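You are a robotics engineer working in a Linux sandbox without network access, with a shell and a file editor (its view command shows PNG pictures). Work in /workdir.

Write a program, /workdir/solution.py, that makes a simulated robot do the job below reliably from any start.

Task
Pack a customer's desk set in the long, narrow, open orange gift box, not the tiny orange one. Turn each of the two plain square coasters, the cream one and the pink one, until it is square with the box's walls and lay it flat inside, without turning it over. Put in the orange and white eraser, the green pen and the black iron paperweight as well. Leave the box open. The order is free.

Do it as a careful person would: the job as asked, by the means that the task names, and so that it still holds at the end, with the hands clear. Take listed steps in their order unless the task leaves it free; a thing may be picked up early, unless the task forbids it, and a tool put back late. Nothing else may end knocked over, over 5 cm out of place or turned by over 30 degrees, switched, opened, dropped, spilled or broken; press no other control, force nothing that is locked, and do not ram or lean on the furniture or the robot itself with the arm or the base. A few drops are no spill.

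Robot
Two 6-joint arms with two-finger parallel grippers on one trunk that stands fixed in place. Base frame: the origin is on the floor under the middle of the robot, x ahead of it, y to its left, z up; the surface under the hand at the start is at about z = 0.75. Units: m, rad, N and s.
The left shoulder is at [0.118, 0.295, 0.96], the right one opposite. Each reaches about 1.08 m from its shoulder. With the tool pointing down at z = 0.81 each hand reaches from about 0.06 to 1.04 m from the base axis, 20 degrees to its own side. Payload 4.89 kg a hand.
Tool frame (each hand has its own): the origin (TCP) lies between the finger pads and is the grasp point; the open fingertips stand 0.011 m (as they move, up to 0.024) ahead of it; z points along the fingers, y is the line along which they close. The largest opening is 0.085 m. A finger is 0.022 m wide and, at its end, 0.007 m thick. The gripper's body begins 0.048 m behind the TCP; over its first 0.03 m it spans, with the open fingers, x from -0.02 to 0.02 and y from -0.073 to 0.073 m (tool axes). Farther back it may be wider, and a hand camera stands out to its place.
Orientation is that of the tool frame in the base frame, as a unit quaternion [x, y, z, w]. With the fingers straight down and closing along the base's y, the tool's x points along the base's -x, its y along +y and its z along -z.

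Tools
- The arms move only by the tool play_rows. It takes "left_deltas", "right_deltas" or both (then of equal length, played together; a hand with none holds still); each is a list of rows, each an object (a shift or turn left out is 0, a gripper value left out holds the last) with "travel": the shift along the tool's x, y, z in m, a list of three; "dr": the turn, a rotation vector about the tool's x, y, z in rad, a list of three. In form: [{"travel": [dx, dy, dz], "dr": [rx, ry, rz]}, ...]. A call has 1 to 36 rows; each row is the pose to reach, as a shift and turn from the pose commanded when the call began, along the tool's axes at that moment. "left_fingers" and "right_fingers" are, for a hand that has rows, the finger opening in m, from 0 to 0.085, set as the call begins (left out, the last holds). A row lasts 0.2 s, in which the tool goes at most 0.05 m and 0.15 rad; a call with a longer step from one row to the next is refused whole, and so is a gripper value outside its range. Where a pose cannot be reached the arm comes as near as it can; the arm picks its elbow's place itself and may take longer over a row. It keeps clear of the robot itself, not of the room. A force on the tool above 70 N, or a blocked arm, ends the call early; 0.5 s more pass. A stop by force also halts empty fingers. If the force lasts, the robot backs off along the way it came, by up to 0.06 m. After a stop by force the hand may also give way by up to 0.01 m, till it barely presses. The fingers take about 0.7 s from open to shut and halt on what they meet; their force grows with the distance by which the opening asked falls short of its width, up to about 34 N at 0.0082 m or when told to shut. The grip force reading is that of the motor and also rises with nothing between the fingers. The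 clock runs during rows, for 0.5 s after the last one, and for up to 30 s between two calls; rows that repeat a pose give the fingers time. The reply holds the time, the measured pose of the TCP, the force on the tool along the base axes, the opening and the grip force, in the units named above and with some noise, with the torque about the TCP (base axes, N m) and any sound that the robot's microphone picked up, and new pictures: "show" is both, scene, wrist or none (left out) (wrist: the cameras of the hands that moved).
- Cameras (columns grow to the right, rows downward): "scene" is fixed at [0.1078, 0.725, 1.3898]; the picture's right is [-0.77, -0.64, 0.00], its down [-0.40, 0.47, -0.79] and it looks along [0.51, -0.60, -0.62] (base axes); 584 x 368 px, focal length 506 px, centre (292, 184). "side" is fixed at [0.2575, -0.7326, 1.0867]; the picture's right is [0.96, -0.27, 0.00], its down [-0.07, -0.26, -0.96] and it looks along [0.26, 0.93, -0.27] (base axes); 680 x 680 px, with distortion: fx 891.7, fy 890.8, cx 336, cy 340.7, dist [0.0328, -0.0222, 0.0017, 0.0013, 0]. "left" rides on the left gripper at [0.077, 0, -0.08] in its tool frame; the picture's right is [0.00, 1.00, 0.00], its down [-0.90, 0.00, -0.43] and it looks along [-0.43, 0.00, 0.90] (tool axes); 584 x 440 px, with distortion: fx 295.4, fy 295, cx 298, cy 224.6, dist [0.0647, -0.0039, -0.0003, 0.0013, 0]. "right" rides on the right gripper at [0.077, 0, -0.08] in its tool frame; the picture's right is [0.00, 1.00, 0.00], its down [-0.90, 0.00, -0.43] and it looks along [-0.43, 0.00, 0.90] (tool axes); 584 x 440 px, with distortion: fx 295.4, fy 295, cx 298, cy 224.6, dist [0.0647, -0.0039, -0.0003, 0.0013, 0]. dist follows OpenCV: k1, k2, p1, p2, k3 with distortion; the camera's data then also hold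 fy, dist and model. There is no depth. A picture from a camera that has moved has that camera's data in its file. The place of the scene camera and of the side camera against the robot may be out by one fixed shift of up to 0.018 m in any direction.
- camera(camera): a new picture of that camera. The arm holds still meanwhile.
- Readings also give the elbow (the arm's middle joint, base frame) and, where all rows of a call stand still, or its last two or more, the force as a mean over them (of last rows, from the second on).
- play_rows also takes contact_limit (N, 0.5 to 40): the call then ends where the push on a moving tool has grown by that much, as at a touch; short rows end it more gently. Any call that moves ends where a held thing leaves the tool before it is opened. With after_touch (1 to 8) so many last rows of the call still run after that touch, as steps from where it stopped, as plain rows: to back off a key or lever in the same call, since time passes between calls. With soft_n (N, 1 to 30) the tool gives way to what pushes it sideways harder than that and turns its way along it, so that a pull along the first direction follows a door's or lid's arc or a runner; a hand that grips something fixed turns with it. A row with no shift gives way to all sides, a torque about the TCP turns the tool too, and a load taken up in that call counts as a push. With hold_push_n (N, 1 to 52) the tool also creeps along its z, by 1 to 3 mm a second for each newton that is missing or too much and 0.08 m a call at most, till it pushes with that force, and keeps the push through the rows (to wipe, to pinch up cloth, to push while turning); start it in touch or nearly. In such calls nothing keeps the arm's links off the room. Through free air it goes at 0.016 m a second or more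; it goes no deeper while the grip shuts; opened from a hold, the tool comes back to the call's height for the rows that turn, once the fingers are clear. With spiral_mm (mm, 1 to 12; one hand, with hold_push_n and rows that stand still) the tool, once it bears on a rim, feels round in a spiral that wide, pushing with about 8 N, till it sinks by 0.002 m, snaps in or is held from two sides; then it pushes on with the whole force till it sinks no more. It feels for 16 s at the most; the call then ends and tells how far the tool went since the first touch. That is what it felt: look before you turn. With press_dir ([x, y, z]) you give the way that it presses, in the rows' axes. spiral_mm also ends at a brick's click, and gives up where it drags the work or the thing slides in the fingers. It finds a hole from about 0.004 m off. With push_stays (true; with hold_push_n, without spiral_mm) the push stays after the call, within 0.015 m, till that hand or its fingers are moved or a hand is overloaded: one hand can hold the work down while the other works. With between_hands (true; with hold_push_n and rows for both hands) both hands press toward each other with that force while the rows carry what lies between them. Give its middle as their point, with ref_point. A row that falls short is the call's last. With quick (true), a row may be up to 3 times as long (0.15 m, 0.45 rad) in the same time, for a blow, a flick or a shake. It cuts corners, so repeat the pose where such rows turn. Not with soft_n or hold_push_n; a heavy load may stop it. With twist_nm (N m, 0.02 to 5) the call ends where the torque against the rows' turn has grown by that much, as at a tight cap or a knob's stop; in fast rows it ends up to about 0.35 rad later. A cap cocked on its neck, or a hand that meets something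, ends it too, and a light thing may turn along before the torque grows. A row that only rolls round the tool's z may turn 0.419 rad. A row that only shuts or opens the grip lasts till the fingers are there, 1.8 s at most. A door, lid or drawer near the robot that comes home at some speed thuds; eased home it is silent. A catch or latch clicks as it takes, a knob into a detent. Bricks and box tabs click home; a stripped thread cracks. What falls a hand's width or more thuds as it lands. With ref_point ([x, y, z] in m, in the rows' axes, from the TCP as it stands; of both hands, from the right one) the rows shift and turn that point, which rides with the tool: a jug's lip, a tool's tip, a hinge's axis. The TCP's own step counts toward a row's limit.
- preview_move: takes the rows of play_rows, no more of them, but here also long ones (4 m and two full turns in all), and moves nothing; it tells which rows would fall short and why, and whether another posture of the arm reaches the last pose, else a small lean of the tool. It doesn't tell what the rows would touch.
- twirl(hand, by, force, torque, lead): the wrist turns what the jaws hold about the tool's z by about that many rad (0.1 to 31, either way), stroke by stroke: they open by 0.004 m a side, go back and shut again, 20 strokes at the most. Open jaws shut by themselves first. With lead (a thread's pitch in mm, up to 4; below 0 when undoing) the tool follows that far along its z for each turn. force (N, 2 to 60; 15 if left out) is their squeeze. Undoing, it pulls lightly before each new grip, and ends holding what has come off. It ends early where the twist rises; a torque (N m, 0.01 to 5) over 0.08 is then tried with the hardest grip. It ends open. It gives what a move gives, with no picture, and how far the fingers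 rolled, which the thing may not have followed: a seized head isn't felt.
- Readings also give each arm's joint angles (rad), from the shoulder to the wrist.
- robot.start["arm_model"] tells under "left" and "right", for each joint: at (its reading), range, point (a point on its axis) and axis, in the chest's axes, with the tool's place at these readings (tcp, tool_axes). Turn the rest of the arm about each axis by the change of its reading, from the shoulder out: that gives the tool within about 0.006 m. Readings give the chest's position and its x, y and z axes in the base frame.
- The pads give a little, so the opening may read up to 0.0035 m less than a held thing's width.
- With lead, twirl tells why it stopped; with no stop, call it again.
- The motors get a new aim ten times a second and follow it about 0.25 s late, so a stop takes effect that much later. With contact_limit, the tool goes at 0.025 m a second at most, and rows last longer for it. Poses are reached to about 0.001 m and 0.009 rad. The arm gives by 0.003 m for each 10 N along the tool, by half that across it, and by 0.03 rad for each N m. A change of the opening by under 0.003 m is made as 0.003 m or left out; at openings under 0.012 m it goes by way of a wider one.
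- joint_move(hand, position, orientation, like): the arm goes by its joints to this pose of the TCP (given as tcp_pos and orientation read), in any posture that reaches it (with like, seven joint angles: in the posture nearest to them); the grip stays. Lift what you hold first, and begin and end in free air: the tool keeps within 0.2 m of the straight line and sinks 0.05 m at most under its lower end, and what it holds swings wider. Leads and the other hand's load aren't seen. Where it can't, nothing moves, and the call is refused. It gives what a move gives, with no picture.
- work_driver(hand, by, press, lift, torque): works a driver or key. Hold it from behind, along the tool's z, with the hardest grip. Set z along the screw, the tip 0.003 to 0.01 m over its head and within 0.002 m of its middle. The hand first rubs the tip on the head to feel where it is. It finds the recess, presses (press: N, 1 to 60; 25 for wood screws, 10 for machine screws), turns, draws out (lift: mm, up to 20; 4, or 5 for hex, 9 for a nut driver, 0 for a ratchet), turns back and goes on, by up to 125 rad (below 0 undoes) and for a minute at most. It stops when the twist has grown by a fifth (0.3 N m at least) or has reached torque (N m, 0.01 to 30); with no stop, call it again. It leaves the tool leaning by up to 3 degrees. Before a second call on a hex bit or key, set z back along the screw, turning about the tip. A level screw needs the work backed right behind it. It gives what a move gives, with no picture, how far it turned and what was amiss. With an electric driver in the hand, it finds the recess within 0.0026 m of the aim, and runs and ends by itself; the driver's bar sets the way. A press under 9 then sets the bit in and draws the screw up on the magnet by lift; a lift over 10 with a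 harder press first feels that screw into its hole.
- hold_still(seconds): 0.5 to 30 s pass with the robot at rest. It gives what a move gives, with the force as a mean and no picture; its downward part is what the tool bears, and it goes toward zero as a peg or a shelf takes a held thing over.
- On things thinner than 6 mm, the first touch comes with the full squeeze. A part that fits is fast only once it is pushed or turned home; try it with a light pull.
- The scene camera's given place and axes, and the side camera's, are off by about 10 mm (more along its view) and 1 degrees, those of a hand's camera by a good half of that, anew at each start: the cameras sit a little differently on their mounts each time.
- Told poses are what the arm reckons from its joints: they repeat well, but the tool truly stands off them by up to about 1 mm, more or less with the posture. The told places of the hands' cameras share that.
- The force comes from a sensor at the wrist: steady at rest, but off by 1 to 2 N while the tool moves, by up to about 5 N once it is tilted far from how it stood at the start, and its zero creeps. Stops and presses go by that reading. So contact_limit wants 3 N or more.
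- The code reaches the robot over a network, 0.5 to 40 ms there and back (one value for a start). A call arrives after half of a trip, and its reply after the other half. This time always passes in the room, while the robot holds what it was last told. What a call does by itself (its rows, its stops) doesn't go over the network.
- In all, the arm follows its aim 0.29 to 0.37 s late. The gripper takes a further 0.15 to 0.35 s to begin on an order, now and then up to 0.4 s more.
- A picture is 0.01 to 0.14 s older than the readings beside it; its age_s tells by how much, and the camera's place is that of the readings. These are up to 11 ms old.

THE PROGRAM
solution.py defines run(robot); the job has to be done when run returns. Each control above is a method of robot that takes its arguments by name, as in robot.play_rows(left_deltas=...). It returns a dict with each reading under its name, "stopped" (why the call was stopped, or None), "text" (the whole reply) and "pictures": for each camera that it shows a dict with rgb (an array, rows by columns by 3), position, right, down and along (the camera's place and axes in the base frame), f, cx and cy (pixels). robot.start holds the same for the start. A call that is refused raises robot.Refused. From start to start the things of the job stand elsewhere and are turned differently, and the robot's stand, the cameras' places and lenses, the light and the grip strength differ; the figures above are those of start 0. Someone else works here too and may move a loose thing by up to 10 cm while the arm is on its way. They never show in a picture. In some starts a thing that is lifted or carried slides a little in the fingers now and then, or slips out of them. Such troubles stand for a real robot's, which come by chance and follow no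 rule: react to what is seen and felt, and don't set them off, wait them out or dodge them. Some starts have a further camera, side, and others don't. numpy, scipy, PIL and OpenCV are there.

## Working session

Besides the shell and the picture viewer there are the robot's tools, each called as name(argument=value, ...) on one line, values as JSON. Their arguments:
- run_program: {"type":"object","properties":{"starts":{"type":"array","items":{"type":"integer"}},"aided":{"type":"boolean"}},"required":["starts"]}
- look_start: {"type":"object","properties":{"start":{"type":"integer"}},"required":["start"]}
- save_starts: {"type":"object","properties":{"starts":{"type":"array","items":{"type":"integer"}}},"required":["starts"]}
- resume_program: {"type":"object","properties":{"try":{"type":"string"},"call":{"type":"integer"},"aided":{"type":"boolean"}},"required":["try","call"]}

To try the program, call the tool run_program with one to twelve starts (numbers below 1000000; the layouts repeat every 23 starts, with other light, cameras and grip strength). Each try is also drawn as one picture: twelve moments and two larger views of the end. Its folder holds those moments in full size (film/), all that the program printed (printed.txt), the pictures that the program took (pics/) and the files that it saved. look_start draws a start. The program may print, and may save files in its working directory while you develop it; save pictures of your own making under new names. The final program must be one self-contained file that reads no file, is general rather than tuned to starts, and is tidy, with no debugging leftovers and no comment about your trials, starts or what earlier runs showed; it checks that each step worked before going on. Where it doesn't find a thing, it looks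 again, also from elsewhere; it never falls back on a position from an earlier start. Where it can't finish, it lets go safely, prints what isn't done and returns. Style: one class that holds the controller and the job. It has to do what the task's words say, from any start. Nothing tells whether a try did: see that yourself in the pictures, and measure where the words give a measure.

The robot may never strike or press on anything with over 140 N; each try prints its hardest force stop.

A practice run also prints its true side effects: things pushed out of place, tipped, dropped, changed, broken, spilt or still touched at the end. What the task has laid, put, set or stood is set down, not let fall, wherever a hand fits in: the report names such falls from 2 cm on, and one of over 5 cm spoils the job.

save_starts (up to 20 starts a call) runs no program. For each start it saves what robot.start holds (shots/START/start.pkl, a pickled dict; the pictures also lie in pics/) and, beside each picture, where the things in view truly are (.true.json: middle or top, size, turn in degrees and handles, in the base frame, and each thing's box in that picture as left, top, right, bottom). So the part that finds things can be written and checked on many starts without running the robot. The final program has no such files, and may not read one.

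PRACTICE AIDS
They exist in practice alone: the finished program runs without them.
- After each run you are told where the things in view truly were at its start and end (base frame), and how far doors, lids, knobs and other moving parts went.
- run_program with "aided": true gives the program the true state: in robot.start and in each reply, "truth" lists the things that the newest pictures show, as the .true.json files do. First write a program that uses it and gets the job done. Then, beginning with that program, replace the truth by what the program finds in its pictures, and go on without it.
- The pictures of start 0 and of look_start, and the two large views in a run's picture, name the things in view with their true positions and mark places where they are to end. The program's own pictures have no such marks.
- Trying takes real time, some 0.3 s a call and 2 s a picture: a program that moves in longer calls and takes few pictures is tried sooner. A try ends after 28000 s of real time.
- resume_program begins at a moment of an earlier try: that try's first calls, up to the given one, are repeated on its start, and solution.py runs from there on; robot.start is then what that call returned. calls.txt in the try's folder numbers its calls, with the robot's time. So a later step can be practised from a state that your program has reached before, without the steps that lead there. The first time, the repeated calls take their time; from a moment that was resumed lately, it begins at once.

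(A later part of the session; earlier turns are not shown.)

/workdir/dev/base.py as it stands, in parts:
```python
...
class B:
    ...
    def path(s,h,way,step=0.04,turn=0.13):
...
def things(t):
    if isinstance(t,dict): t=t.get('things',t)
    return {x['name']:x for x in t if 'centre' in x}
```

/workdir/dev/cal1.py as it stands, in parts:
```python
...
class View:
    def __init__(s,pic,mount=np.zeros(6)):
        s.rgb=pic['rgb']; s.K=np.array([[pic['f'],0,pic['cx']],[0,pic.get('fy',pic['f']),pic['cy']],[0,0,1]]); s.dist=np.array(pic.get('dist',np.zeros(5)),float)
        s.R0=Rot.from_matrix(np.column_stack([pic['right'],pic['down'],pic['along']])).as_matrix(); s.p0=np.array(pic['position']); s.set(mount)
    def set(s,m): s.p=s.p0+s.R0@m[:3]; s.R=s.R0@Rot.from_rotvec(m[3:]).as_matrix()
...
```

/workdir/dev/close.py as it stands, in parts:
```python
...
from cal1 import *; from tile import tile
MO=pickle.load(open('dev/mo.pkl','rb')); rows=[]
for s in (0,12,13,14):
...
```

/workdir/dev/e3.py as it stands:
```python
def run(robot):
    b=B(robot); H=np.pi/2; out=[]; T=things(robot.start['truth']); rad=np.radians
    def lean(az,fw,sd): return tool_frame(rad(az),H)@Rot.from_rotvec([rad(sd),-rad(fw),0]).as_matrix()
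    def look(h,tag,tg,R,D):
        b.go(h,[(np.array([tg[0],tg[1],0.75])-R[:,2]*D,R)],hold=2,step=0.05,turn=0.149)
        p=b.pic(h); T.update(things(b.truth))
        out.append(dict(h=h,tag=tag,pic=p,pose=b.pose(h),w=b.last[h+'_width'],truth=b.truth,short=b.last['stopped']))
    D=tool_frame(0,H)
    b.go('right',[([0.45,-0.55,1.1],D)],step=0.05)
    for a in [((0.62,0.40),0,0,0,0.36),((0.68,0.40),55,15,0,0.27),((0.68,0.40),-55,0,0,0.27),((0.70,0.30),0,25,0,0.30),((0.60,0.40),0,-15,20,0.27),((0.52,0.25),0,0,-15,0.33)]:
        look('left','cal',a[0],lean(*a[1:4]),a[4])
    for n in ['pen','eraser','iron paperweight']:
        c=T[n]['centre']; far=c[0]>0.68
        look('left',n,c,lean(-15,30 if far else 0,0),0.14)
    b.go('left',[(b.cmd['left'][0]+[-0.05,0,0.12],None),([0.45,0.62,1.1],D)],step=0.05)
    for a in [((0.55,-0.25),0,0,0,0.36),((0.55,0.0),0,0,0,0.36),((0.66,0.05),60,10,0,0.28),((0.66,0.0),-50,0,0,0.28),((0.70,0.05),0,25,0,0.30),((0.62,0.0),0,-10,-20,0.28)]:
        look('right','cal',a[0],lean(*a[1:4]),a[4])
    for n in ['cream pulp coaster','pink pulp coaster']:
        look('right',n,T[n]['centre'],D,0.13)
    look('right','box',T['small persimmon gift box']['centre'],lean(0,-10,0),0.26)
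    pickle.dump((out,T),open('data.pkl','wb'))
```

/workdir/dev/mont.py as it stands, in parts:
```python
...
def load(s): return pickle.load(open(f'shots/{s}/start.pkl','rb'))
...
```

View /workdir/dev/v.jpg

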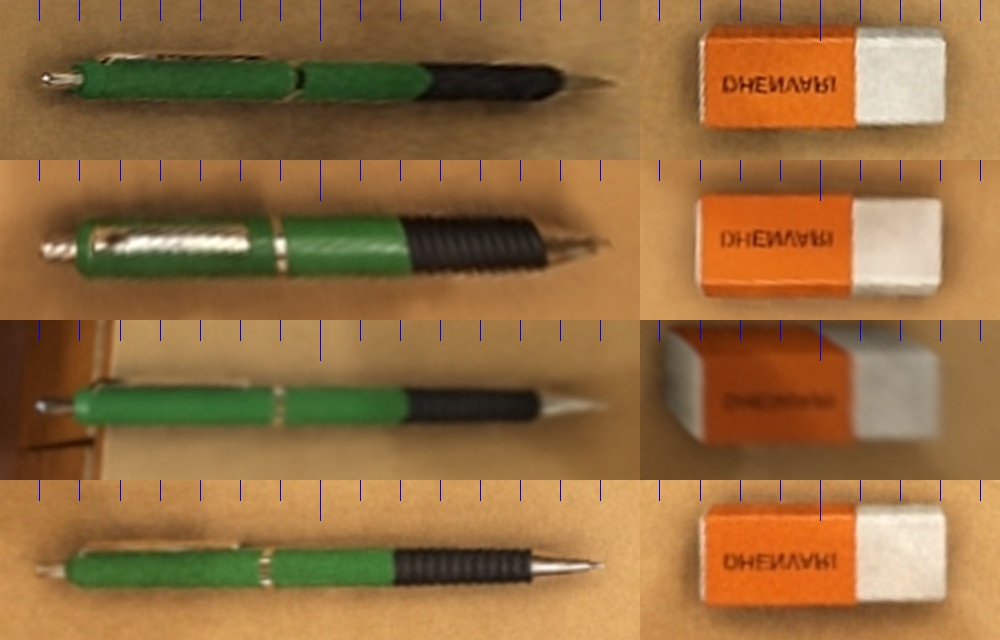

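```bash
cd /workdir; ls dev runs; cat > dev/p1_head.py <<'E'
"""Packs two coasters, an eraser, a pen and a paperweight into the long orange gift box.

The coasters are wider than the jaws open.  Each is slid part way over the counter's front edge, taken by
its faces, and lowered into the box far edge first.  The other things are picked from above and set down.
All places come from the hand cameras, which are first calibrated on the printed goods on the counter.

A hand pose is (x, y, z, heading, lean, tilt): with the angles at zero the fingers point down and the camera
faces the robot; lean swings the fingertips forward, tilt to the left.  A place is (x, y, yaw).
"""
import itertools
from types import SimpleNamespace

import cv2
import numpy as np
from scipy.optimize import least_squares
from scipy.spatial.transform import Rotation

TOP = 0.75                      # the counter's top
DEPTH = 0.49                    # from its front edge to the wall
SHELF_OUT, SHELF_UP = 0.058, 0.122      # the wall shelves: how far they stand out, and from what height
FLOOR = 0.003                   # thickness of the box's floor
WALL = 0.004                    # and of its walls
SIZE = {"box": (0.202, 0.110, 0.056), "coaster": (0.090, 0.090, 0.002), "pen": (0.142, 0.010, 0.010),
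        "eraser": (0.062, 0.022, 0.012), "paperweight": (0.056, 0.056, 0.040)}
SIDE = {"left": 1, "right": -1}
UP = np.array([0.0, 0.0, 1.0])
DOWNWARD = np.diag([-1.0, 1.0, -1.0])
rad = np.radians


# ---------------------------------------------------------------- geometry

def wrap(angle, period=2 * np.pi):
    return (angle + period / 2) % period - period / 2


def level(yaw):
    return np.array([np.cos(yaw), np.sin(yaw), 0.0])


def put(place, points):
    """Points given in a thing's own axes, for the thing at this place."""
    return np.asarray(points) @ Rotation.from_euler("z", place[2]).as_matrix().T + [place[0], place[1], 0.0]


def own(place, points):
    """The reverse of put."""
    return (np.asarray(points) - [place[0], place[1], 0.0]) @ Rotation.from_euler("z", place[2]).as_matrix()


def axes(pose):
    return Rotation.from_euler("ZYX", [pose[3], -pose[4], pose[5]]).as_matrix() @ DOWNWARD


def pose_of(position, quaternion):
    heading, pitch, tilt = Rotation.from_matrix(Rotation.from_quat(quaternion).as_matrix() @ DOWNWARD).as_euler("ZYX")
    return np.array([*position, heading, -pitch, tilt])


def shifted(pose, shift):
    return np.concatenate([pose[:3] + shift, pose[3:]])


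def aimed(point, distance, heading=0.0, lean=0.0, tilt=0.0):
    """The hand pose that points at a point from this distance."""
    pose = np.array([*point, heading, lean, tilt])
    return shifted(pose, -distance * axes(pose)[:, 2])


def cuboid(length, width, height):
    return np.array(list(itertools.product((-length / 2, length / 2), (-width / 2, width / 2), (0.0, height))))


def between(start, goal, step, turn):
    """Poses from start (left out) to goal, no more than step and turn apart."""
    change = goal - start
    count = int(np.ceil(max(np.linalg.norm(change[:3]) / step, np.abs(change[3:]).sum() / turn, 1)))
    return [start + change * (k + 1) / count for k in range(count)]


def fingertip(opening):
    """How far the fingertips stand ahead of the TCP; they swing on a link as they open."""
    return np.sqrt(0.0575 ** 2 - (opening / 2 - 0.0055) ** 2) - 0.033

E
cat > dev/p2_vision.py <<'E'

# ---------------------------------------------------------------- cameras

def make_view(picture, pose, opening):
    """A hand camera's picture with its colour maps; the camera's place is as told until remount corrects it."""
    log = np.log(cv2.GaussianBlur(picture["rgb"].astype(np.float32), (0, 0), 0.7) + 8)
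    lens = np.array([[picture["f"], 0, picture["cx"]], [0, picture.get("fy", picture["f"]), picture["cy"]], [0, 0, 1]])
    told = Rotation.from_matrix(np.column_stack([picture["right"], picture["down"], picture["along"]])).as_matrix()
    view = SimpleNamespace(rgb=picture["rgb"], lens=lens, dist=np.array(picture.get("dist", np.zeros(5)), float),
                           told=(np.array(picture["position"]), told), pose=pose, opening=opening,
                           red=log[..., 0] - log[..., 1], warm=log[..., 0] - log[..., 2], light=log[..., :2].max(2))
    return remount(view, np.zeros(6))


def remount(view, mount):
    """Corrects a view by the camera's shift and turn on its mount, and marks what the fingers hide."""
    view.eye = view.told[0] + view.told[1] @ mount[:3]
    view.axes = view.told[1] @ Rotation.from_rotvec(mount[3:]).as_matrix()
    view.clear = np.ones(view.rgb.shape[:2], np.float32)
    half, tip = view.opening / 2, fingertip(view.opening)
    pad = ((-0.014, 0.014), (half - 0.003, half + 0.014), (tip - 0.042, tip + 0.003))
    links = ((-0.023, 0.023), (half - 0.003, half + 0.04), (-0.055, tip - 0.036))
    palm = ((-0.023, 0.023), (0.0, 0.07), (-0.058, -0.036))
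    for part, side in itertools.product((pad, links, palm), (1, -1)):
        corners = (np.array(list(itertools.product(*part))) * [1, side, 1]) @ axes(view.pose).T + view.pose[:3]
        cv2.fillConvexPoly(view.clear, cv2.convexHull(project(view, corners).astype(np.int32)), 0)
    return view


def project(view, points):
    seen = (points - view.eye) @ view.axes
    x, y = (seen[..., k] / np.maximum(seen[..., 2], 1e-3) for k in (0, 1))
    r2 = np.minimum(x * x + y * y, 3.0)
    k1, k2, p1, p2, k3 = view.dist
    gain = 1 + r2 * (k1 + r2 * (k2 + r2 * k3))
    bent = np.stack([x * gain + 2 * p1 * x * y + p2 * (r2 + 2 * x * x),
                     y * gain + 2 * p2 * x * y + p1 * (r2 + 2 * y * y)], -1)
    return bent * view.lens[[0, 1], [0, 1]] + view.lens[:2, 2]


def sample(image, pixels):
    return cv2.remap(image, pixels.astype(np.float32), None, cv2.INTER_LINEAR, borderMode=cv2.BORDER_CONSTANT)


def grid(area, z, cell):
    """Points on a level plane; area is (x from, x to, y from, y to), x grows by column and y by row."""
    x, y = np.meshgrid(np.arange(area[0], area[1], cell), np.arange(area[2], area[3], cell))
    return np.dstack([x, y, np.full_like(x, z)])


def around(place, reach):
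    return place[0] - reach, place[0] + reach, place[1] - reach, place[1] + reach


def ramp(value, low, high):
    return np.clip((value - low) / (high - low), 0, 1)


def calibrate(views, area):
    """The shift and turn of a camera on its mount under which the views agree, and how many matches back it."""
    sift = cv2.SIFT_create(contrastThreshold=0.02, enable_precise_upscale=True)
    height, cell, mount = TOP + 0.005, 0.001, np.zeros(6)
    plane = grid(area, height, cell)

    def features(view):
        pixels = project(remount(view, mount), plane)
        grey = sample(view.rgb, pixels)[..., 1:].mean(2).astype(np.uint8)
        usable = cv2.erode((sample(view.clear, pixels) > 0.99).astype(np.uint8), np.ones((15, 15)))
        keys = {key.pt: key for key in sift.detect(grey, usable) if key.size < 25}
        keys = sorted(keys.values(), key=lambda key: -key.response)[:1200]
        if len(keys) < 10:
            return None
        for key in keys:
            key.angle = 0
        keys, looks = sift.compute(grey, keys)
        points = plane[0, 0] + np.array([[*key.pt, 0] for key in keys]) * cell
        return SimpleNamespace(told=view.told, points=points, looks=looks, rays=(points - view.eye) @ view.axes)

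    def matched(a, b, gate):
        unlike = (a.looks ** 2).sum(1)[:, None] + (b.looks ** 2).sum(1) - 2 * a.looks @ b.looks.T
        unlike[np.linalg.norm(a.points[:, None] - b.points, axis=2) > gate] = 600 ** 2
        best, rows = np.argsort(unlike, 1)[:, :2], np.arange(len(unlike))
        first, second = unlike[rows, best[:, 0]], unlike[rows, best[:, 1]]
        good = (first < 0.5 * second) & (first < 250 ** 2) & (unlike.argmin(0)[best[:, 0]] == rows)
        return (a.told, a.rays[good]), (b.told, b.rays[best[good, 0]])

    def misses(guess, pairs):
        """By how much the two rays of each match pass each other, in half millimetres."""
        turn, result = Rotation.from_rotvec(guess[3:]).as_matrix(), [guess[:3] / 0.01, guess[3:] / 0.02]
        for pair in pairs:
            eyes = [told[0] + told[1] @ guess[:3] for told, _ in pair]
            rays = [rays @ (told[1] @ turn).T for told, rays in pair]
            across = np.cross(*rays)
            result.append(across @ (eyes[0] - eyes[1]) / np.linalg.norm(across, axis=1) / 0.0005)
        return np.concatenate(result)

    for gate in (0.04, 0.012):
        found = [item for item in map(features, views) if item]
        pairs = [matched(a, b, gate) for a, b in itertools.combinations(found, 2)]
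        for softness in (6, 1):
            mount = least_squares(misses, mount, loss="cauchy", f_scale=softness, x_scale=0.01, args=(pairs,)).x
    return mount, int((np.abs(misses(mount, pairs)) < 2).sum())


# ---------------------------------------------------------------- finding things

def front_edge(views):
    """The counter's front edge as (x at y = 0, slope), from views taken above the counter; None if not seen."""
    points = []
    for view in views:
        plane = grid((0.3, view.eye[0] - 0.005, view.eye[1] - 0.25, view.eye[1] + 0.25), TOP, 0.001)[::5]
        if plane.shape[1] < 30:
            continue
        pixels = project(view, plane)
        green = np.log(sample(view.rgb, pixels)[..., 1] + 8.0)
        seen = cv2.erode(sample(view.clear, pixels), np.ones((1, 15))) > 0.99
        rise = cv2.filter2D(green, -1, np.array([[-1, -1, -1, 0, 1, 1, 1]]) / 3) * seen
        for row, column in enumerate(rise.argmax(1)):
            if rise[row, column] > 0.25:
                points.append(plane[row, column, :2])
    if len(points) < 40:
        return None
    x, y = np.array(points).T
    lines = [(x0, slope) for x0 in np.arange(0.3, 0.7, 0.001) for slope in np.arange(-0.15, 0.151, 0.005)]
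    x0, slope = max(lines, key=lambda line: (np.abs(x - line[0] - line[1] * y) < 0.002).sum())
    near = np.abs(x - x0 - slope * y) < 0.003
    return np.polyfit(y[near], x[near], 1)[::-1] if near.sum() >= 40 and np.ptp(y[near]) > 0.25 else None


def wood(view, edge):
    """The counter's warmth of colour and its lightness in this view."""
    pixels = project(view, grid((edge + 0.02, edge + 0.4, view.eye[1] - 0.35, view.eye[1] + 0.35), TOP, 0.006))
    red, warm, light = (sample(image, pixels) for image in (view.red, view.warm, view.light))
    plain = (sample(view.clear, pixels) > 0.99) & (red > -0.02) & (red < 0.5) & (warm > 0.4) & (warm < 1.2)
    return (np.median(warm[plain]), np.median(light[plain])) if plain.sum() > 30 else (0.75, 5.2)


def colour_maps(view, edge):
    """For each pixel, from 0 to 1, how well it fits each colour of the things."""
    warm, light = wood(view, edge)
    blue = view.light - view.warm
    return {"pale": ramp(-view.warm, -warm - 0.5, 0.0) * (warm + 0.5),
            "white": ramp(warm - view.warm, 0.15, 0.3) * ramp(view.light, light - 1.0, light - 0.7),
            "orange": ramp(view.warm - warm, 0.4, 0.75) * ramp(-view.red, -1.1, -0.9),
            "scarlet": ramp(view.red, 0.45, 0.8),
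            "green": ramp(-view.red, 0.1, 0.3),
            "dark": ramp(light - view.light, 0.5, 0.9) * ramp(-view.red, -0.6, -0.4),
            "busy": ramp(np.abs(cv2.GaussianBlur(blue, (0, 0), 1) - cv2.GaussianBlur(blue, (0, 0), 2.5)), 0.015, 0.06),
            "clear": view.clear}


def patch(along, across, round_=False):
    """Points that cover a rectangle, or the disc within it, in a thing's own axes."""
    points = grid((along[0], along[1] + 1e-6, across[0], across[1] + 1e-6), 0.0, 0.001).reshape(-1, 3)
    return points[np.linalg.norm(points, axis=1) <= along[1]] if round_ else points


def frame(length, width, gap, band):
    """The four strips outside a rectangle, or inside it for a gap and band below zero."""
    ends, sides = (sorted([half + gap, half + gap + band]) for half in (length / 2, width / 2))
    end, side = patch(ends, (-0.4 * width, 0.4 * width)), patch((-0.42 * length, 0.42 * length), sides)
    return [end, side, -end, -side]


def coaster_score(mean):
    """A plain square that is paler than what lies round it; one side may touch something as pale."""
    inner, outer, face = frame(0.09, 0.09, -0.002, -0.003), frame(0.09, 0.09, 0.002, 0.003), patch(*[(-0.04, 0.04)] * 2)
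    sides = np.sort([ramp(mean("pale", a) - mean("pale", b), 0.02, 0.3) for a, b in zip(inner, outer)], axis=0)
    sides = 0.15 * sides[0] + 0.65 * sides[1] + 0.1 * (sides[2] + sides[3])
    return sides * ramp(-mean("busy", face), -0.25, -0.08) * ramp(mean("clear", face), 0.85, 0.95)


def box_score(mean):
    """A scarlet rim of the box's size with no more scarlet outside."""
    inner, outer = frame(0.202, 0.11, -0.002, -0.006), frame(0.202, 0.11, 0.006, 0.012)
    return np.mean([mean("scarlet", a) - 0.7 * mean("scarlet", b) for a, b in zip(inner, outer)], axis=0)


def pen_score(mean):
    """A thin green barrel with a black grip in line with it."""
    line, flank = (-0.002, 0.002), patch((-0.06, 0.05), (0.009, 0.013))
    barrel, grip = mean("green", patch((-0.06, 0.02), line)), mean("dark", patch((0.022, 0.053), line))
    flanks = np.vstack([flank, flank * [1, -1, 1]])
    return np.sqrt(np.maximum(barrel * grip, 0)) - mean("green", flanks) - 0.5 * mean("dark", flanks)


def eraser_score(mean):
    """An orange sleeve with a white end."""
    width, beside = (-0.009, 0.009), np.vstack(frame(0.062, 0.022, 0.007, 0.004))
    sleeve, end = mean("orange", patch((-0.028, 0.007), width)), mean("white", patch((0.011, 0.029), width))
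    return np.sqrt(np.maximum(sleeve * end, 0)) - 0.6 * mean("orange", beside) - 0.4 * mean("white", beside)


def paperweight_score(mean):
    """A black disc."""
    ring = patch(*[(-0.041, 0.041)] * 2, round_=True)
    disc, ring = ring[np.linalg.norm(ring, axis=1) < 0.027], ring[np.linalg.norm(ring, axis=1) > 0.034]
    return mean("dark", disc) - mean("dark", ring) - 2 * (1 - mean("clear", disc))


# For each thing: its score, the height at which to look, its period in yaw, the yaw step and the cell size.
SEARCH = {"coaster": (coaster_score, 0.002, np.pi / 2, rad(5), 0.002),
          "box": (box_score, 0.056, np.pi, rad(6), 0.004),
          "pen": (pen_score, 0.005, 2 * np.pi, rad(4), 0.002),
          "eraser": (eraser_score, 0.009, 2 * np.pi, rad(10), 0.002),
          "paperweight": (paperweight_score, 0.009, 2 * np.pi, 2 * np.pi, 0.002)}


def candidates(view, maps, name, area, base, count):
    """The best places for a thing that stands at the height base, each with its score."""
    score, height, period, step, cell = SEARCH[name]
    plane = grid(area, base + height, cell)
    pixels = project(view, plane)
    clear = sample(view.clear, pixels)
    flat = {key: sample(image, pixels) * clear for key, image in maps.items()}
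    yaws = np.arange(0, period - 1e-6, step)

    def mean(key, points, yaw):
        cells = np.rint(put((0, 0, yaw), points)[:, :2] / cell).astype(int)
        reach = np.abs(cells).max()
        kernel = np.zeros((2 * reach + 1,) * 2, np.float32)
        np.add.at(kernel, (cells[:, 1] + reach, cells[:, 0] + reach), 1 / len(cells))
        return cv2.filter2D(flat[key], -1, kernel, borderType=cv2.BORDER_CONSTANT)

    scores = np.array([score(lambda key, points: mean(key, points, yaw)) for yaw in yaws])
    best, result = scores.max(0), []
    for _ in range(count):
        row, column = np.unravel_index(best.argmax(), best.shape)
        if best[row, column] < 0.4:
            break
        result.append((np.array([*plane[row, column, :2], yaws[scores[:, row, column].argmax()]]), best[row, column]))
        best[np.linalg.norm(plane - plane[row, column], axis=2) < 0.04] = 0
    return result


def fit_outline(view, image, body, place, to_base, reaches, contrast):
    """Moves a convex body until its outline lies where the image drops; gives the place and the share that fits.

    to_base(place, points) takes points of the body to the base frame; reaches are the distances to search by turns.
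    """
    place, swell, share = np.array(place, float), 0.0, 0.0
    for reach in reaches:
        corners = (to_base(place, body) - view.eye) @ view.axes
        ring = body[cv2.convexHull((corners[:, :2] / corners[:, 2:]).astype(np.float32), returnPoints=False)[:, 0]]
        points, ahead = [], []
        for a, b in zip(ring, np.roll(ring, -1, axis=0)):
            count = int(np.linalg.norm(b - a) / 0.003)
            points += [a + (b - a) * (k + 0.5) / count for k in range(count)]
            ahead += [(b - a) / np.linalg.norm(b - a) * 1e-4] * count
        points = np.array(points)
        pixels = project(view, to_base(place, points))
        outward = (project(view, to_base(place, points + ahead)) - pixels) @ [[0, -1], [1, 0]]
        outward /= np.linalg.norm(outward, axis=1, keepdims=True)
        span = max(3.0, reach * view.lens[0, 0] / corners[:, 2].mean())
        offsets = np.arange(-span - 1.5, span + 1.6, 0.25)
        probes = pixels[:, None] + offsets[:, None] * outward[:, None]
        profile = sample(image, probes)
        drop, offsets = profile[:, :-12] - profile[:, 12:], offsets[6:-6]
        peak = (drop * np.exp(-0.5 * (offsets / span) ** 2)).argmax(1)
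        strength = drop[np.arange(len(drop)), peak]
        weight = np.maximum(drop - 0.6 * strength[:, None], 0) * (np.abs(offsets - offsets[peak, None]) < 3) + 1e-9
        found = (weight * offsets).sum(1) / weight.sum(1)
        usable = (strength > contrast) & (sample(view.clear, probes).min(1) > 0.99)
        scale = np.array([0.001, 0.001, 0.02])
        slopes = [((project(view, to_base(place + nudge, points)) - pixels) * outward).sum(1) for nudge in np.diag(scale)]
        slopes, change = np.column_stack([*slopes, np.ones(len(points))]), np.array([0, 0, 0, swell])
        for tolerance in np.geomspace(span, 0.6, 8):
            trust = usable / (1 + ((found - slopes @ change) / tolerance) ** 2) ** 2
            damping = np.diag([0.02, 0.02, 0.02, 0.1 * len(points)])
            change = np.linalg.solve(slopes.T * trust @ slopes + damping, slopes.T * trust @ found)
        place, swell = place + change[:3] * scale, change[3]
        share = np.mean(usable & (np.abs(found - slopes @ change) < 1.3))
    return place, share


def settle(view, maps, name, place, base):
    """A thing's exact place by its outline, and the share of the outline that was seen."""
    rim = np.array([0.028 * level(a) + z * UP for a in np.arange(0, 2 * np.pi, np.pi / 10) for z in (0.001, 0.012)])
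    image, body, contrast = {"coaster": (-view.warm, cuboid(*SIZE["coaster"]), 0.06),
                             "box": (view.red, cuboid(*SIZE["box"]), 0.15),
                             "pen": (np.maximum(maps["green"], maps["dark"]), cuboid(0.116, 0.007, 0.008) - [0.004, 0, 0], 0.3),
                             "eraser": (np.maximum(maps["orange"], maps["white"]), cuboid(*SIZE["eraser"]), 0.3),
                             "paperweight": (maps["dark"], rim, 0.3)}[name]
    reaches = (0.02, 0.01, 0.005, 0.003) if name == "box" else (0.006, 0.004, 0.003)
    return fit_outline(view, image, body, place, lambda at, points: put(at, points) + base * UP, reaches, contrast)


def find(view, edge, name, area, base=TOP):
    """The things of this name within the area, best first, as (place, quality from 0 to 1)."""
    maps, result = colour_maps(view, edge), []
    for place, score in candidates(view, maps, name, area, base, 4):
        place, share = settle(view, maps, name, place, base)
        if share > 0.5 and all(np.linalg.norm(place[:2] - other[:2]) > 0.02 for other, _ in result):
            result.append((place, score * share))
    return sorted(result, key=lambda item: -item[1])

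E
cat > dev/tv.py <<'E'
import sys,pickle,time,os
exec(open('dev/p1_head.py').read()+open('dev/p2_vision.py').read())
np.set_printoptions(precision=4, suppress=True, linewidth=160)
TN={'box':['small persimmon gift box'],'coaster':['cream pulp coaster','pink pulp coaster'],'pen':['pen'],'eraser':['eraser'],'paperweight':['iron paperweight']}
def err(name,place,T):
    t=min((T[n] for n in TN[name] if n in T),key=lambda t:np.hypot(*(place[:2]-t['centre'][:2])),default=None)
    if t is None: return np.array([999,999,0])
    per={'box':180,'coaster':90,'pen':360,'eraser':360,'paperweight':1e-3}[name]
    return np.array([*(1000*(place[:2]-t['centre'][:2])),wrap(np.degrees(place[2])-t['yaw'],per)])
if __name__=='__main__':
  for s in map(int,sys.argv[1:]):
    D,T=pickle.load(open(f'runs/005_start{s}/data.pkl','rb'))
    V=[make_view(d['pic'],pose_of(d['pose'][0],Rotation.from_matrix(d['pose'][1]).as_quat()),d['w']) for d in D]
    for h,y in (('left',(0.05,0.75)),('right',(-0.4,0.4))):
        t=time.time(); m,n=calibrate([v for v,d in zip(V,D) if d['h']==h and d['tag']=='cal'],(0.38,0.92,*y)); print(s,h,m[:3]*1000,np.degrees(m[3:]),n,'%.1fs'%(time.time()-t))
        for v,d in zip(V,D):
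            if d['h']==h: remount(v,m)
        print('  edge',front_edge([v for v,d in zip(V,D) if d['h']==h and d['tag']=='cal']))
    e=front_edge([v for v,d in zip(V,D) if d['tag']=='cal'])[0]
    tt={}
    for i,(v,d) in enumerate(zip(V,D)):
        o=[]
        for n in TN:
            t=time.time(); F=find(v,e,n,(e-0.07,e+0.49,v.eye[1]-0.4,v.eye[1]+0.4)); tt[n]=time.time()-t
            o+=['%s(%.1f,%.1f,%.1f q%.2f)'%(n[:3],*err(n,p,T),q) for p,q in F]
        print(' ',i,d['tag'][:5],*o)
    print(tt)
E
python3 dev/tv.py 0 14
```

```text
dev:
base.py
cal1.py
close.py
col.py
e1.py
e2.py
e3.py
kin.py
m0.jpg
m12.jpg
m16.jpg
m20.jpg
m4.jpg
m8.jpg
mo.pkl
mont.py
shelf.py
stand.py
summ.py
t1.py
tile.py
v.jpg
v2.jpg

runs:
003_start0
004_start0
005_start0
005_start12
005_start13
005_start14
0 left [-0.1382 -3.0756  2.3571] [0.3669 0.0412 0.4332] 4898 4.3s
  edge [ 0.4629 -0.0008]
0 right [-0.9358  3.0761  5.3264] [-0.6837 -0.1165 -0.3492] 4334 4.5s
  edge [ 0.462  -0.0002]
  0 cal coa(-0.1,-0.6,0.2 q0.95) coa(-0.1,-0.8,0.6 q0.75) pen(0.6,0.4,0.4 q0.84) pen(-38.3,6.3,0.6 q0.28) era(0.8,-0.5,-1.7 q0.76) pap(-0.0,-0.0,0.0 q0.90)
  1 cal pen(1.5,0.7,0.3 q0.82) pen(-30.9,5.5,-0.1 q0.31) era(0.3,0.9,-0.9 q0.66) pap(0.1,-0.1,0.0 q0.69)
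  2 cal coa(-0.5,-1.0,0.2 q0.95) pen(4.8,-0.2,0.4 q0.87) pen(-34.1,5.5,1.0 q0.34) era(-0.0,-0.9,-1.6 q0.59) pap(0.3,0.3,0.0 q0.79)
  3 cal pen(3.8,0.1,0.3 q0.89) pap(-0.5,-0.5,0.0 q0.94)
  4 cal coa(-0.4,-1.3,0.2 q0.93) pen(5.0,-0.2,0.5 q0.91) pen(-35.9,5.8,0.9 q0.34) era(0.5,-1.1,-2.1 q0.82) pap(0.1,0.5,0.0 q0.73)
  5 cal coa(-0.3,-0.4,0.4 q1.00) coa(-0.3,-0.2,0.1 q0.97) pen(2.9,0.0,0.7 q0.73) era(1.3,1.7,-2.1 q0.74) pap(-0.5,-1.6,-0.0 q0.98)
  6 pen pen(3.6,0.7,1.4 q0.68)
  7 erase era(0.5,-1.4,-0.8 q0.77)
  8 iron  pen(-5.8,1.6,0.8 q0.41) pap(-1.0,-0.3,0.0 q0.69)
  9 cal box(3.1,0.6,0.6 q0.72) coa(-0.1,1.4,0.4 q0.96)
  10 cal box(0.9,1.1,0.4 q0.70) coa(0.1,0.5,0.5 q1.00) coa(-0.0,1.1,0.0 q0.95) pap(-0.1,-0.5,-0.0 q0.92)
  11 cal coa(-0.3,1.1,0.5 q1.00) coa(-0.5,1.6,0.1 q0.97) pap(0.1,-1.2,0.0 q0.80)
  12 cal box(-0.1,0.4,-0.1 q0.57)
  13 cal pen(2.5,1.6,0.8 q0.76) pap(-0.6,-0.5,-0.0 q0.80)
  14 cal box(2.2,-0.2,0.5 q0.24) coa(-0.1,0.8,0.5 q1.00) coa(0.1,1.5,-0.1 q0.83) pap(0.1,-1.7,0.0 q0.83)
  15 cream coa(0.5,0.7,0.5 q1.00) coa(0.3,1.4,-0.1 q0.82)
  16 pink  coa(0.3,1.0,0.1 q0.97)
  17 box box(1.6,-1.4,0.5 q0.88) box(30.9,32.9,0.4 q0.25)
{'box': 0.5310573577880859, 'coaster': 1.4150989055633545, 'pen': 2.2440123558044434, 'eraser': 0.867609977722168, 'paperweight': 0.047177791595458984}
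14 left [-1.6565  1.9891  8.7976] [-0.2058  0.6137  0.1409] 5203 5.3s
  edge [0.4614 0.0024]
14 right [-1.7748 -5.355  -0.1841] [-0.4276  0.0101  0.3263] 844 2.8s
  edge [0.4616 0.0014]
  0 cal pen(1.2,-0.9,-0.0 q0.69) pen(36.9,-8.3,0.3 q0.23) era(0.9,-1.0,-2.7 q0.60)
  1 cal
  2 cal pap(-0.5,0.3,-0.0 q0.76)
  3 cal pen(13.8,-3.8,0.1 q0.46) pap(-1.7,-0.5,0.0 q0.82)
  4 cal era(1.1,-0.6,-2.6 q0.58)
  5 cal coa(-1.2,-0.8,0.2 q0.81) pen(1.7,-2.4,-0.5 q0.86) era(0.7,0.0,-2.6 q0.78) pap(-1.5,-1.5,-0.0 q0.84)
  6 pen coa(-0.3,-0.7,-0.1 q0.64) pen(1.6,-2.1,-0.5 q0.87)
  7 erase era(-0.1,-1.2,-1.2 q0.77)
  8 iron  pap(-1.3,-0.4,-0.0 q0.79)
  9 cal box(-0.2,0.5,0.2 q0.57) coa(-0.1,0.7,-0.1 q1.00) coa(0.4,0.2,0.0 q0.99) coa(231.7,92.2,17.4 q0.42) pen(0.9,-1.0,0.1 q0.85)
  10 cal coa(0.4,0.2,-0.1 q1.00) coa(0.6,0.3,0.1 q0.97) pen(3.8,-1.7,-0.0 q0.72) era(2.1,2.3,-3.3 q0.64)
  11 cal coa(141.6,241.5,-1.9 q0.23) pen(1.9,-1.3,0.1 q0.84) era(0.1,-4.8,-4.1 q0.58) pap(0.2,-2.3,0.0 q0.74)
  12 cal coa(0.7,-0.2,0.2 q0.97) coa(0.8,-0.0,-0.1 q0.88) pen(-1.3,-0.7,-0.2 q0.56) pap(0.2,-1.0,-0.0 q0.83)
  13 cal pen(-1.2,-0.8,-0.2 q0.83) pap(-1.1,-1.4,-0.0 q0.86)
  14 cal coa(0.9,0.5,-0.1 q0.58) coa(141.5,242.1,-2.4 q0.44) pen(1.9,-1.4,0.3 q0.83)
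  15 cream coa(0.6,0.1,0.0 q0.99) coa(0.6,1.2,0.0 q0.59)
  16 pink  coa(0.2,0.2,-0.1 q1.00) coa(0.5,0.2,0.2 q0.86)
  17 box box(2.4,0.0,-0.7 q0.67) box(0.6,-54.4,-1.2 q0.27) coa(0.6,0.3,0.2 q0.99) coa(76.9,-416.1,17.0 q0.34)
{'box': 0.46365952491760254, 'coaster': 1.357835054397583, 'pen': 2.3999321460723877, 'eraser': 1.1275074481964111, 'paperweight': 0.03282022476196289}
```

```bash
cd /workdir; cat > dev/tb.py <<'E'
import sys; sys.path.insert(0,'dev')
from tv import *
MO=pickle.load(open('dev/mo.pkl','rb')); rows=[]
for s in (0,12,13,14):
    D,T=pickle.load(open(f'runs/005_start{s}/data.pkl','rb')); d=D[17]
    v=remount(make_view(d['pic'],pose_of(d['pose'][0],Rotation.from_matrix(d['pose'][1]).as_quat()),d['w']),MO[s,'right'])
    t=T['small persimmon gift box']; pl=(*t['centre'][:2],rad(t['yaw']))
    P=put(pl,grid((-.125,.125,-.08,.08),.806,.0005)); px=project(v,P)
    a=sample(v.rgb,px); b=cv2.applyColorMap((ramp(sample(v.red,px),0,1.5)*255).astype(np.uint8),cv2.COLORMAP_VIRIDIS)[...,::-1].copy()
    c=cv2.applyColorMap(sample(v.rgb,px)[...,1],cv2.COLORMAP_VIRIDIS)[...,::-1].copy()
    for im in(a,b,c):
        for x in(48,452): 
            for y in(50,270): cv2.drawMarker(im,(x,y),(0,255,255),0,14)
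    rows.append(np.hstack([a,b,c])); print(own(pl,v.eye))
cv2.imwrite('dev/v.jpg',np.vstack(rows)[...,::-1])
E
python3 dev/tb.py
```

```text
[ 0.0089 -0.0095  1.0939]
[-0.0128  0.001   1.0996]
[-0.0044 -0.0161  1.0924]
[-0.0021  0.0215  1.0966]
```

View /workdir/dev/v.jpg

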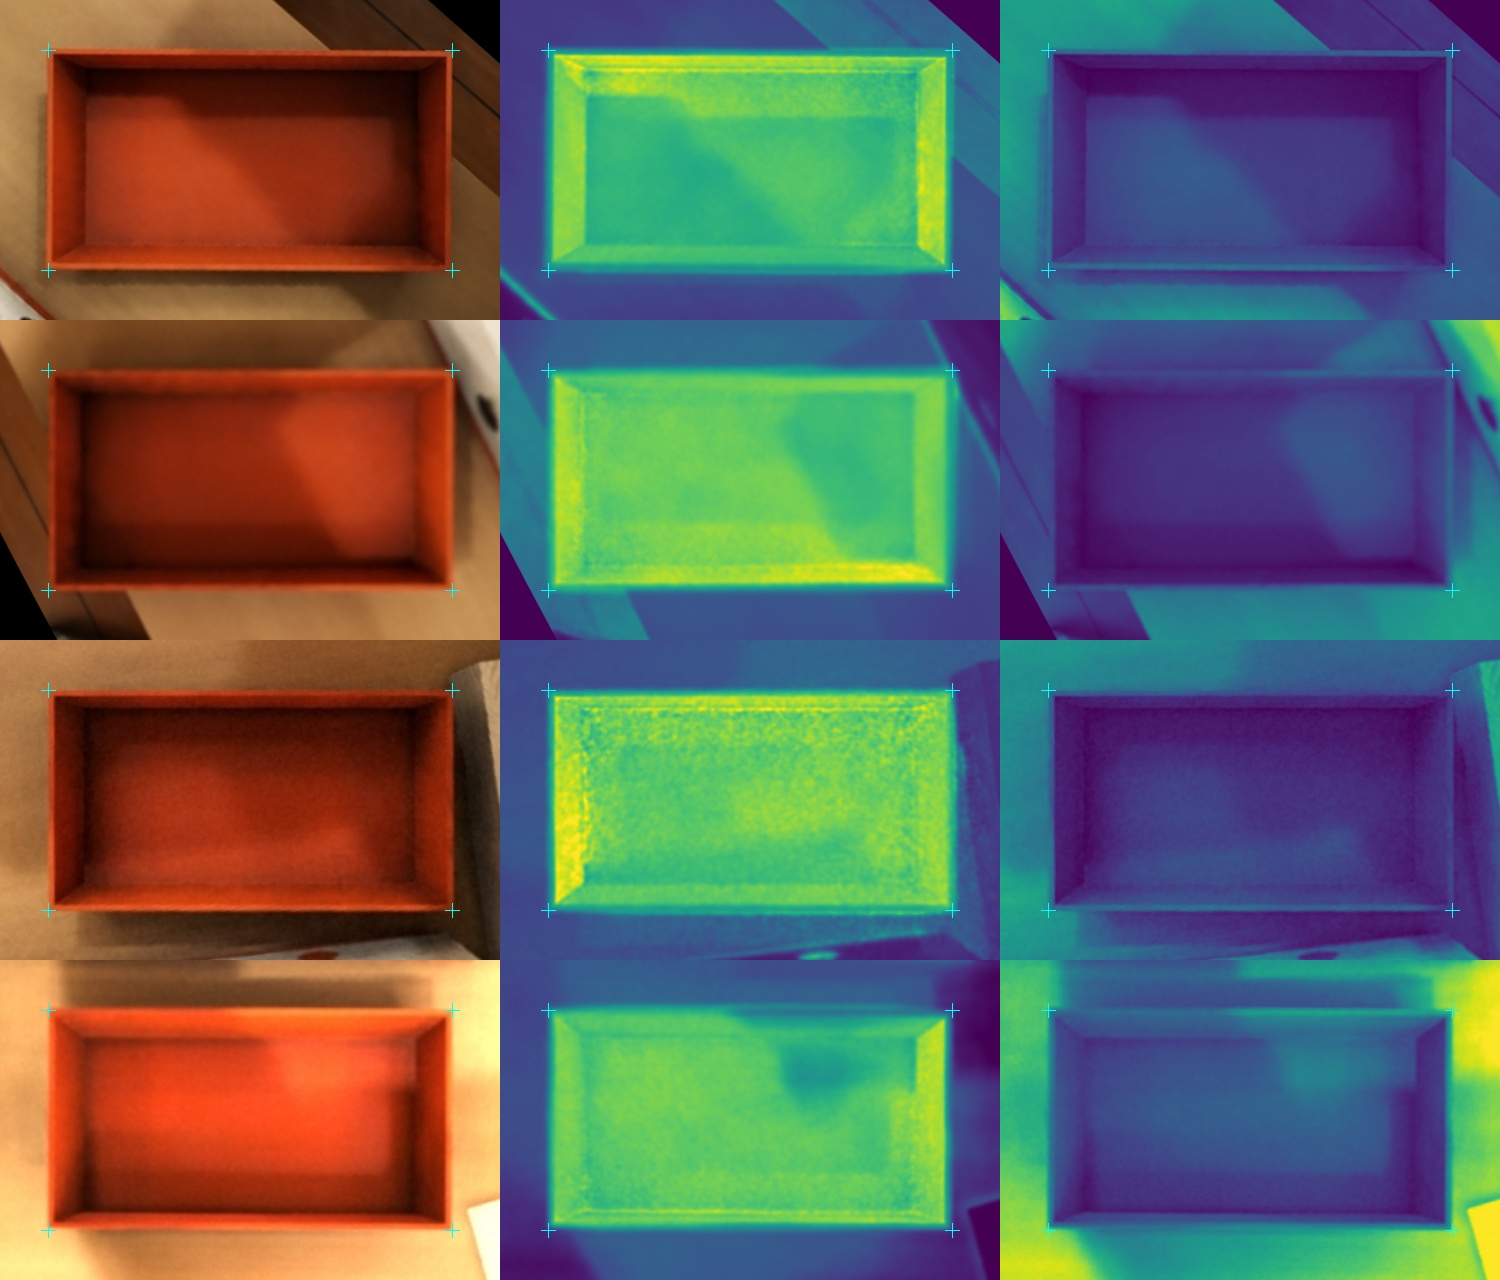

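```bash
cd /workdir; ls; ls dev runs; cat dev/p1_head.py
```

```text
dev
pics
runs
shots
solution.py
start0
dev:
base.py
cal1.py
close.py
col.py
e1.py
e2.py
e3.py
kin.py
m0.jpg
m12.jpg
m16.jpg
m20.jpg
m4.jpg
m8.jpg
mo.pkl
mont.py
p1_head.py
p2_vision.py
shelf.py
stand.py
summ.py
t1.py
tb.py
tile.py
tv.py
v.jpg
v2.jpg

runs:
003_start0
004_start0
005_start0
005_start12
005_start13
005_start14
"""Packs two coasters, an eraser, a pen and a paperweight into the long orange gift box.

The coasters are wider than the jaws open.  Each is slid part way over the counter's front edge, taken by
its faces, and lowered into the box far edge first.  The other things are picked from above and set down.
All places come from the hand cameras, which are first calibrated on the printed goods on the counter.

A hand pose is (x, y, z, heading, lean, tilt): with the angles at zero the fingers point down and the camera
faces the robot; lean swings the fingertips forward, tilt to the left.  A place is (x, y, yaw).
"""
import itertools
from types import SimpleNamespace

import cv2
import numpy as np
from scipy.optimize import least_squares
from scipy.spatial.transform import Rotation

TOP = 0.75                      # the counter's top
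DEPTH = 0.49                    # from its front edge to the wall
SHELF_OUT, SHELF_UP = 0.058, 0.122      # the wall shelves: how far they stand out, and from what height
FLOOR = 0.003                   # thickness of the box's floor
WALL = 0.004                    # and of its walls
SIZE = {"box": (0.202, 0.110, 0.056), "coaster": (0.090, 0.090, 0.002), "pen": (0.142, 0.010, 0.010),
        "eraser": (0.062, 0.022, 0.012), "paperweight": (0.056, 0.056, 0.040)}
SIDE = {"left": 1, "right": -1}
UP = np.array([0.0, 0.0, 1.0])
DOWNWARD = np.diag([-1.0, 1.0, -1.0])
rad = np.radians


# ---------------------------------------------------------------- geometry

def wrap(angle, period=2 * np.pi):
    return (angle + period / 2) % period - period / 2


def level(yaw):
    return np.array([np.cos(yaw), np.sin(yaw), 0.0])


def put(place, points):
    """Points given in a thing's own axes, for the thing at this place."""
    return np.asarray(points) @ Rotation.from_euler("z", place[2]).as_matrix().T + [place[0], place[1], 0.0]


def own(place, points):
    """The reverse of put."""
    return (np.asarray(points) - [place[0], place[1], 0.0]) @ Rotation.from_euler("z", place[2]).as_matrix()


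def axes(pose):
    return Rotation.from_euler("ZYX", [pose[3], -pose[4], pose[5]]).as_matrix() @ DOWNWARD


def pose_of(position, quaternion):
    heading, pitch, tilt = Rotation.from_matrix(Rotation.from_quat(quaternion).as_matrix() @ DOWNWARD).as_euler("ZYX")
    return np.array([*position, heading, -pitch, tilt])


def shifted(pose, shift):
    return np.concatenate([pose[:3] + shift, pose[3:]])


def aimed(point, distance, heading=0.0, lean=0.0, tilt=0.0):
    """The hand pose that points at a point from this distance."""
    pose = np.array([*point, heading, lean, tilt])
    return shifted(pose, -distance * axes(pose)[:, 2])


def cuboid(length, width, height):
    return np.array(list(itertools.product((-length / 2, length / 2), (-width / 2, width / 2), (0.0, height))))


def between(start, goal, step, turn):
    """Poses from start (left out) to goal, no more than step and turn apart."""
    change = goal - start
    count = int(np.ceil(max(np.linalg.norm(change[:3]) / step, np.abs(change[3:]).sum() / turn, 1)))
    return [start + change * (k + 1) / count for k in range(count)]


def fingertip(opening):
    """How far the fingertips stand ahead of the TCP; they swing on a link as they open."""
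    return np.sqrt(0.0575 ** 2 - (opening / 2 - 0.0055) ** 2) - 0.033
```

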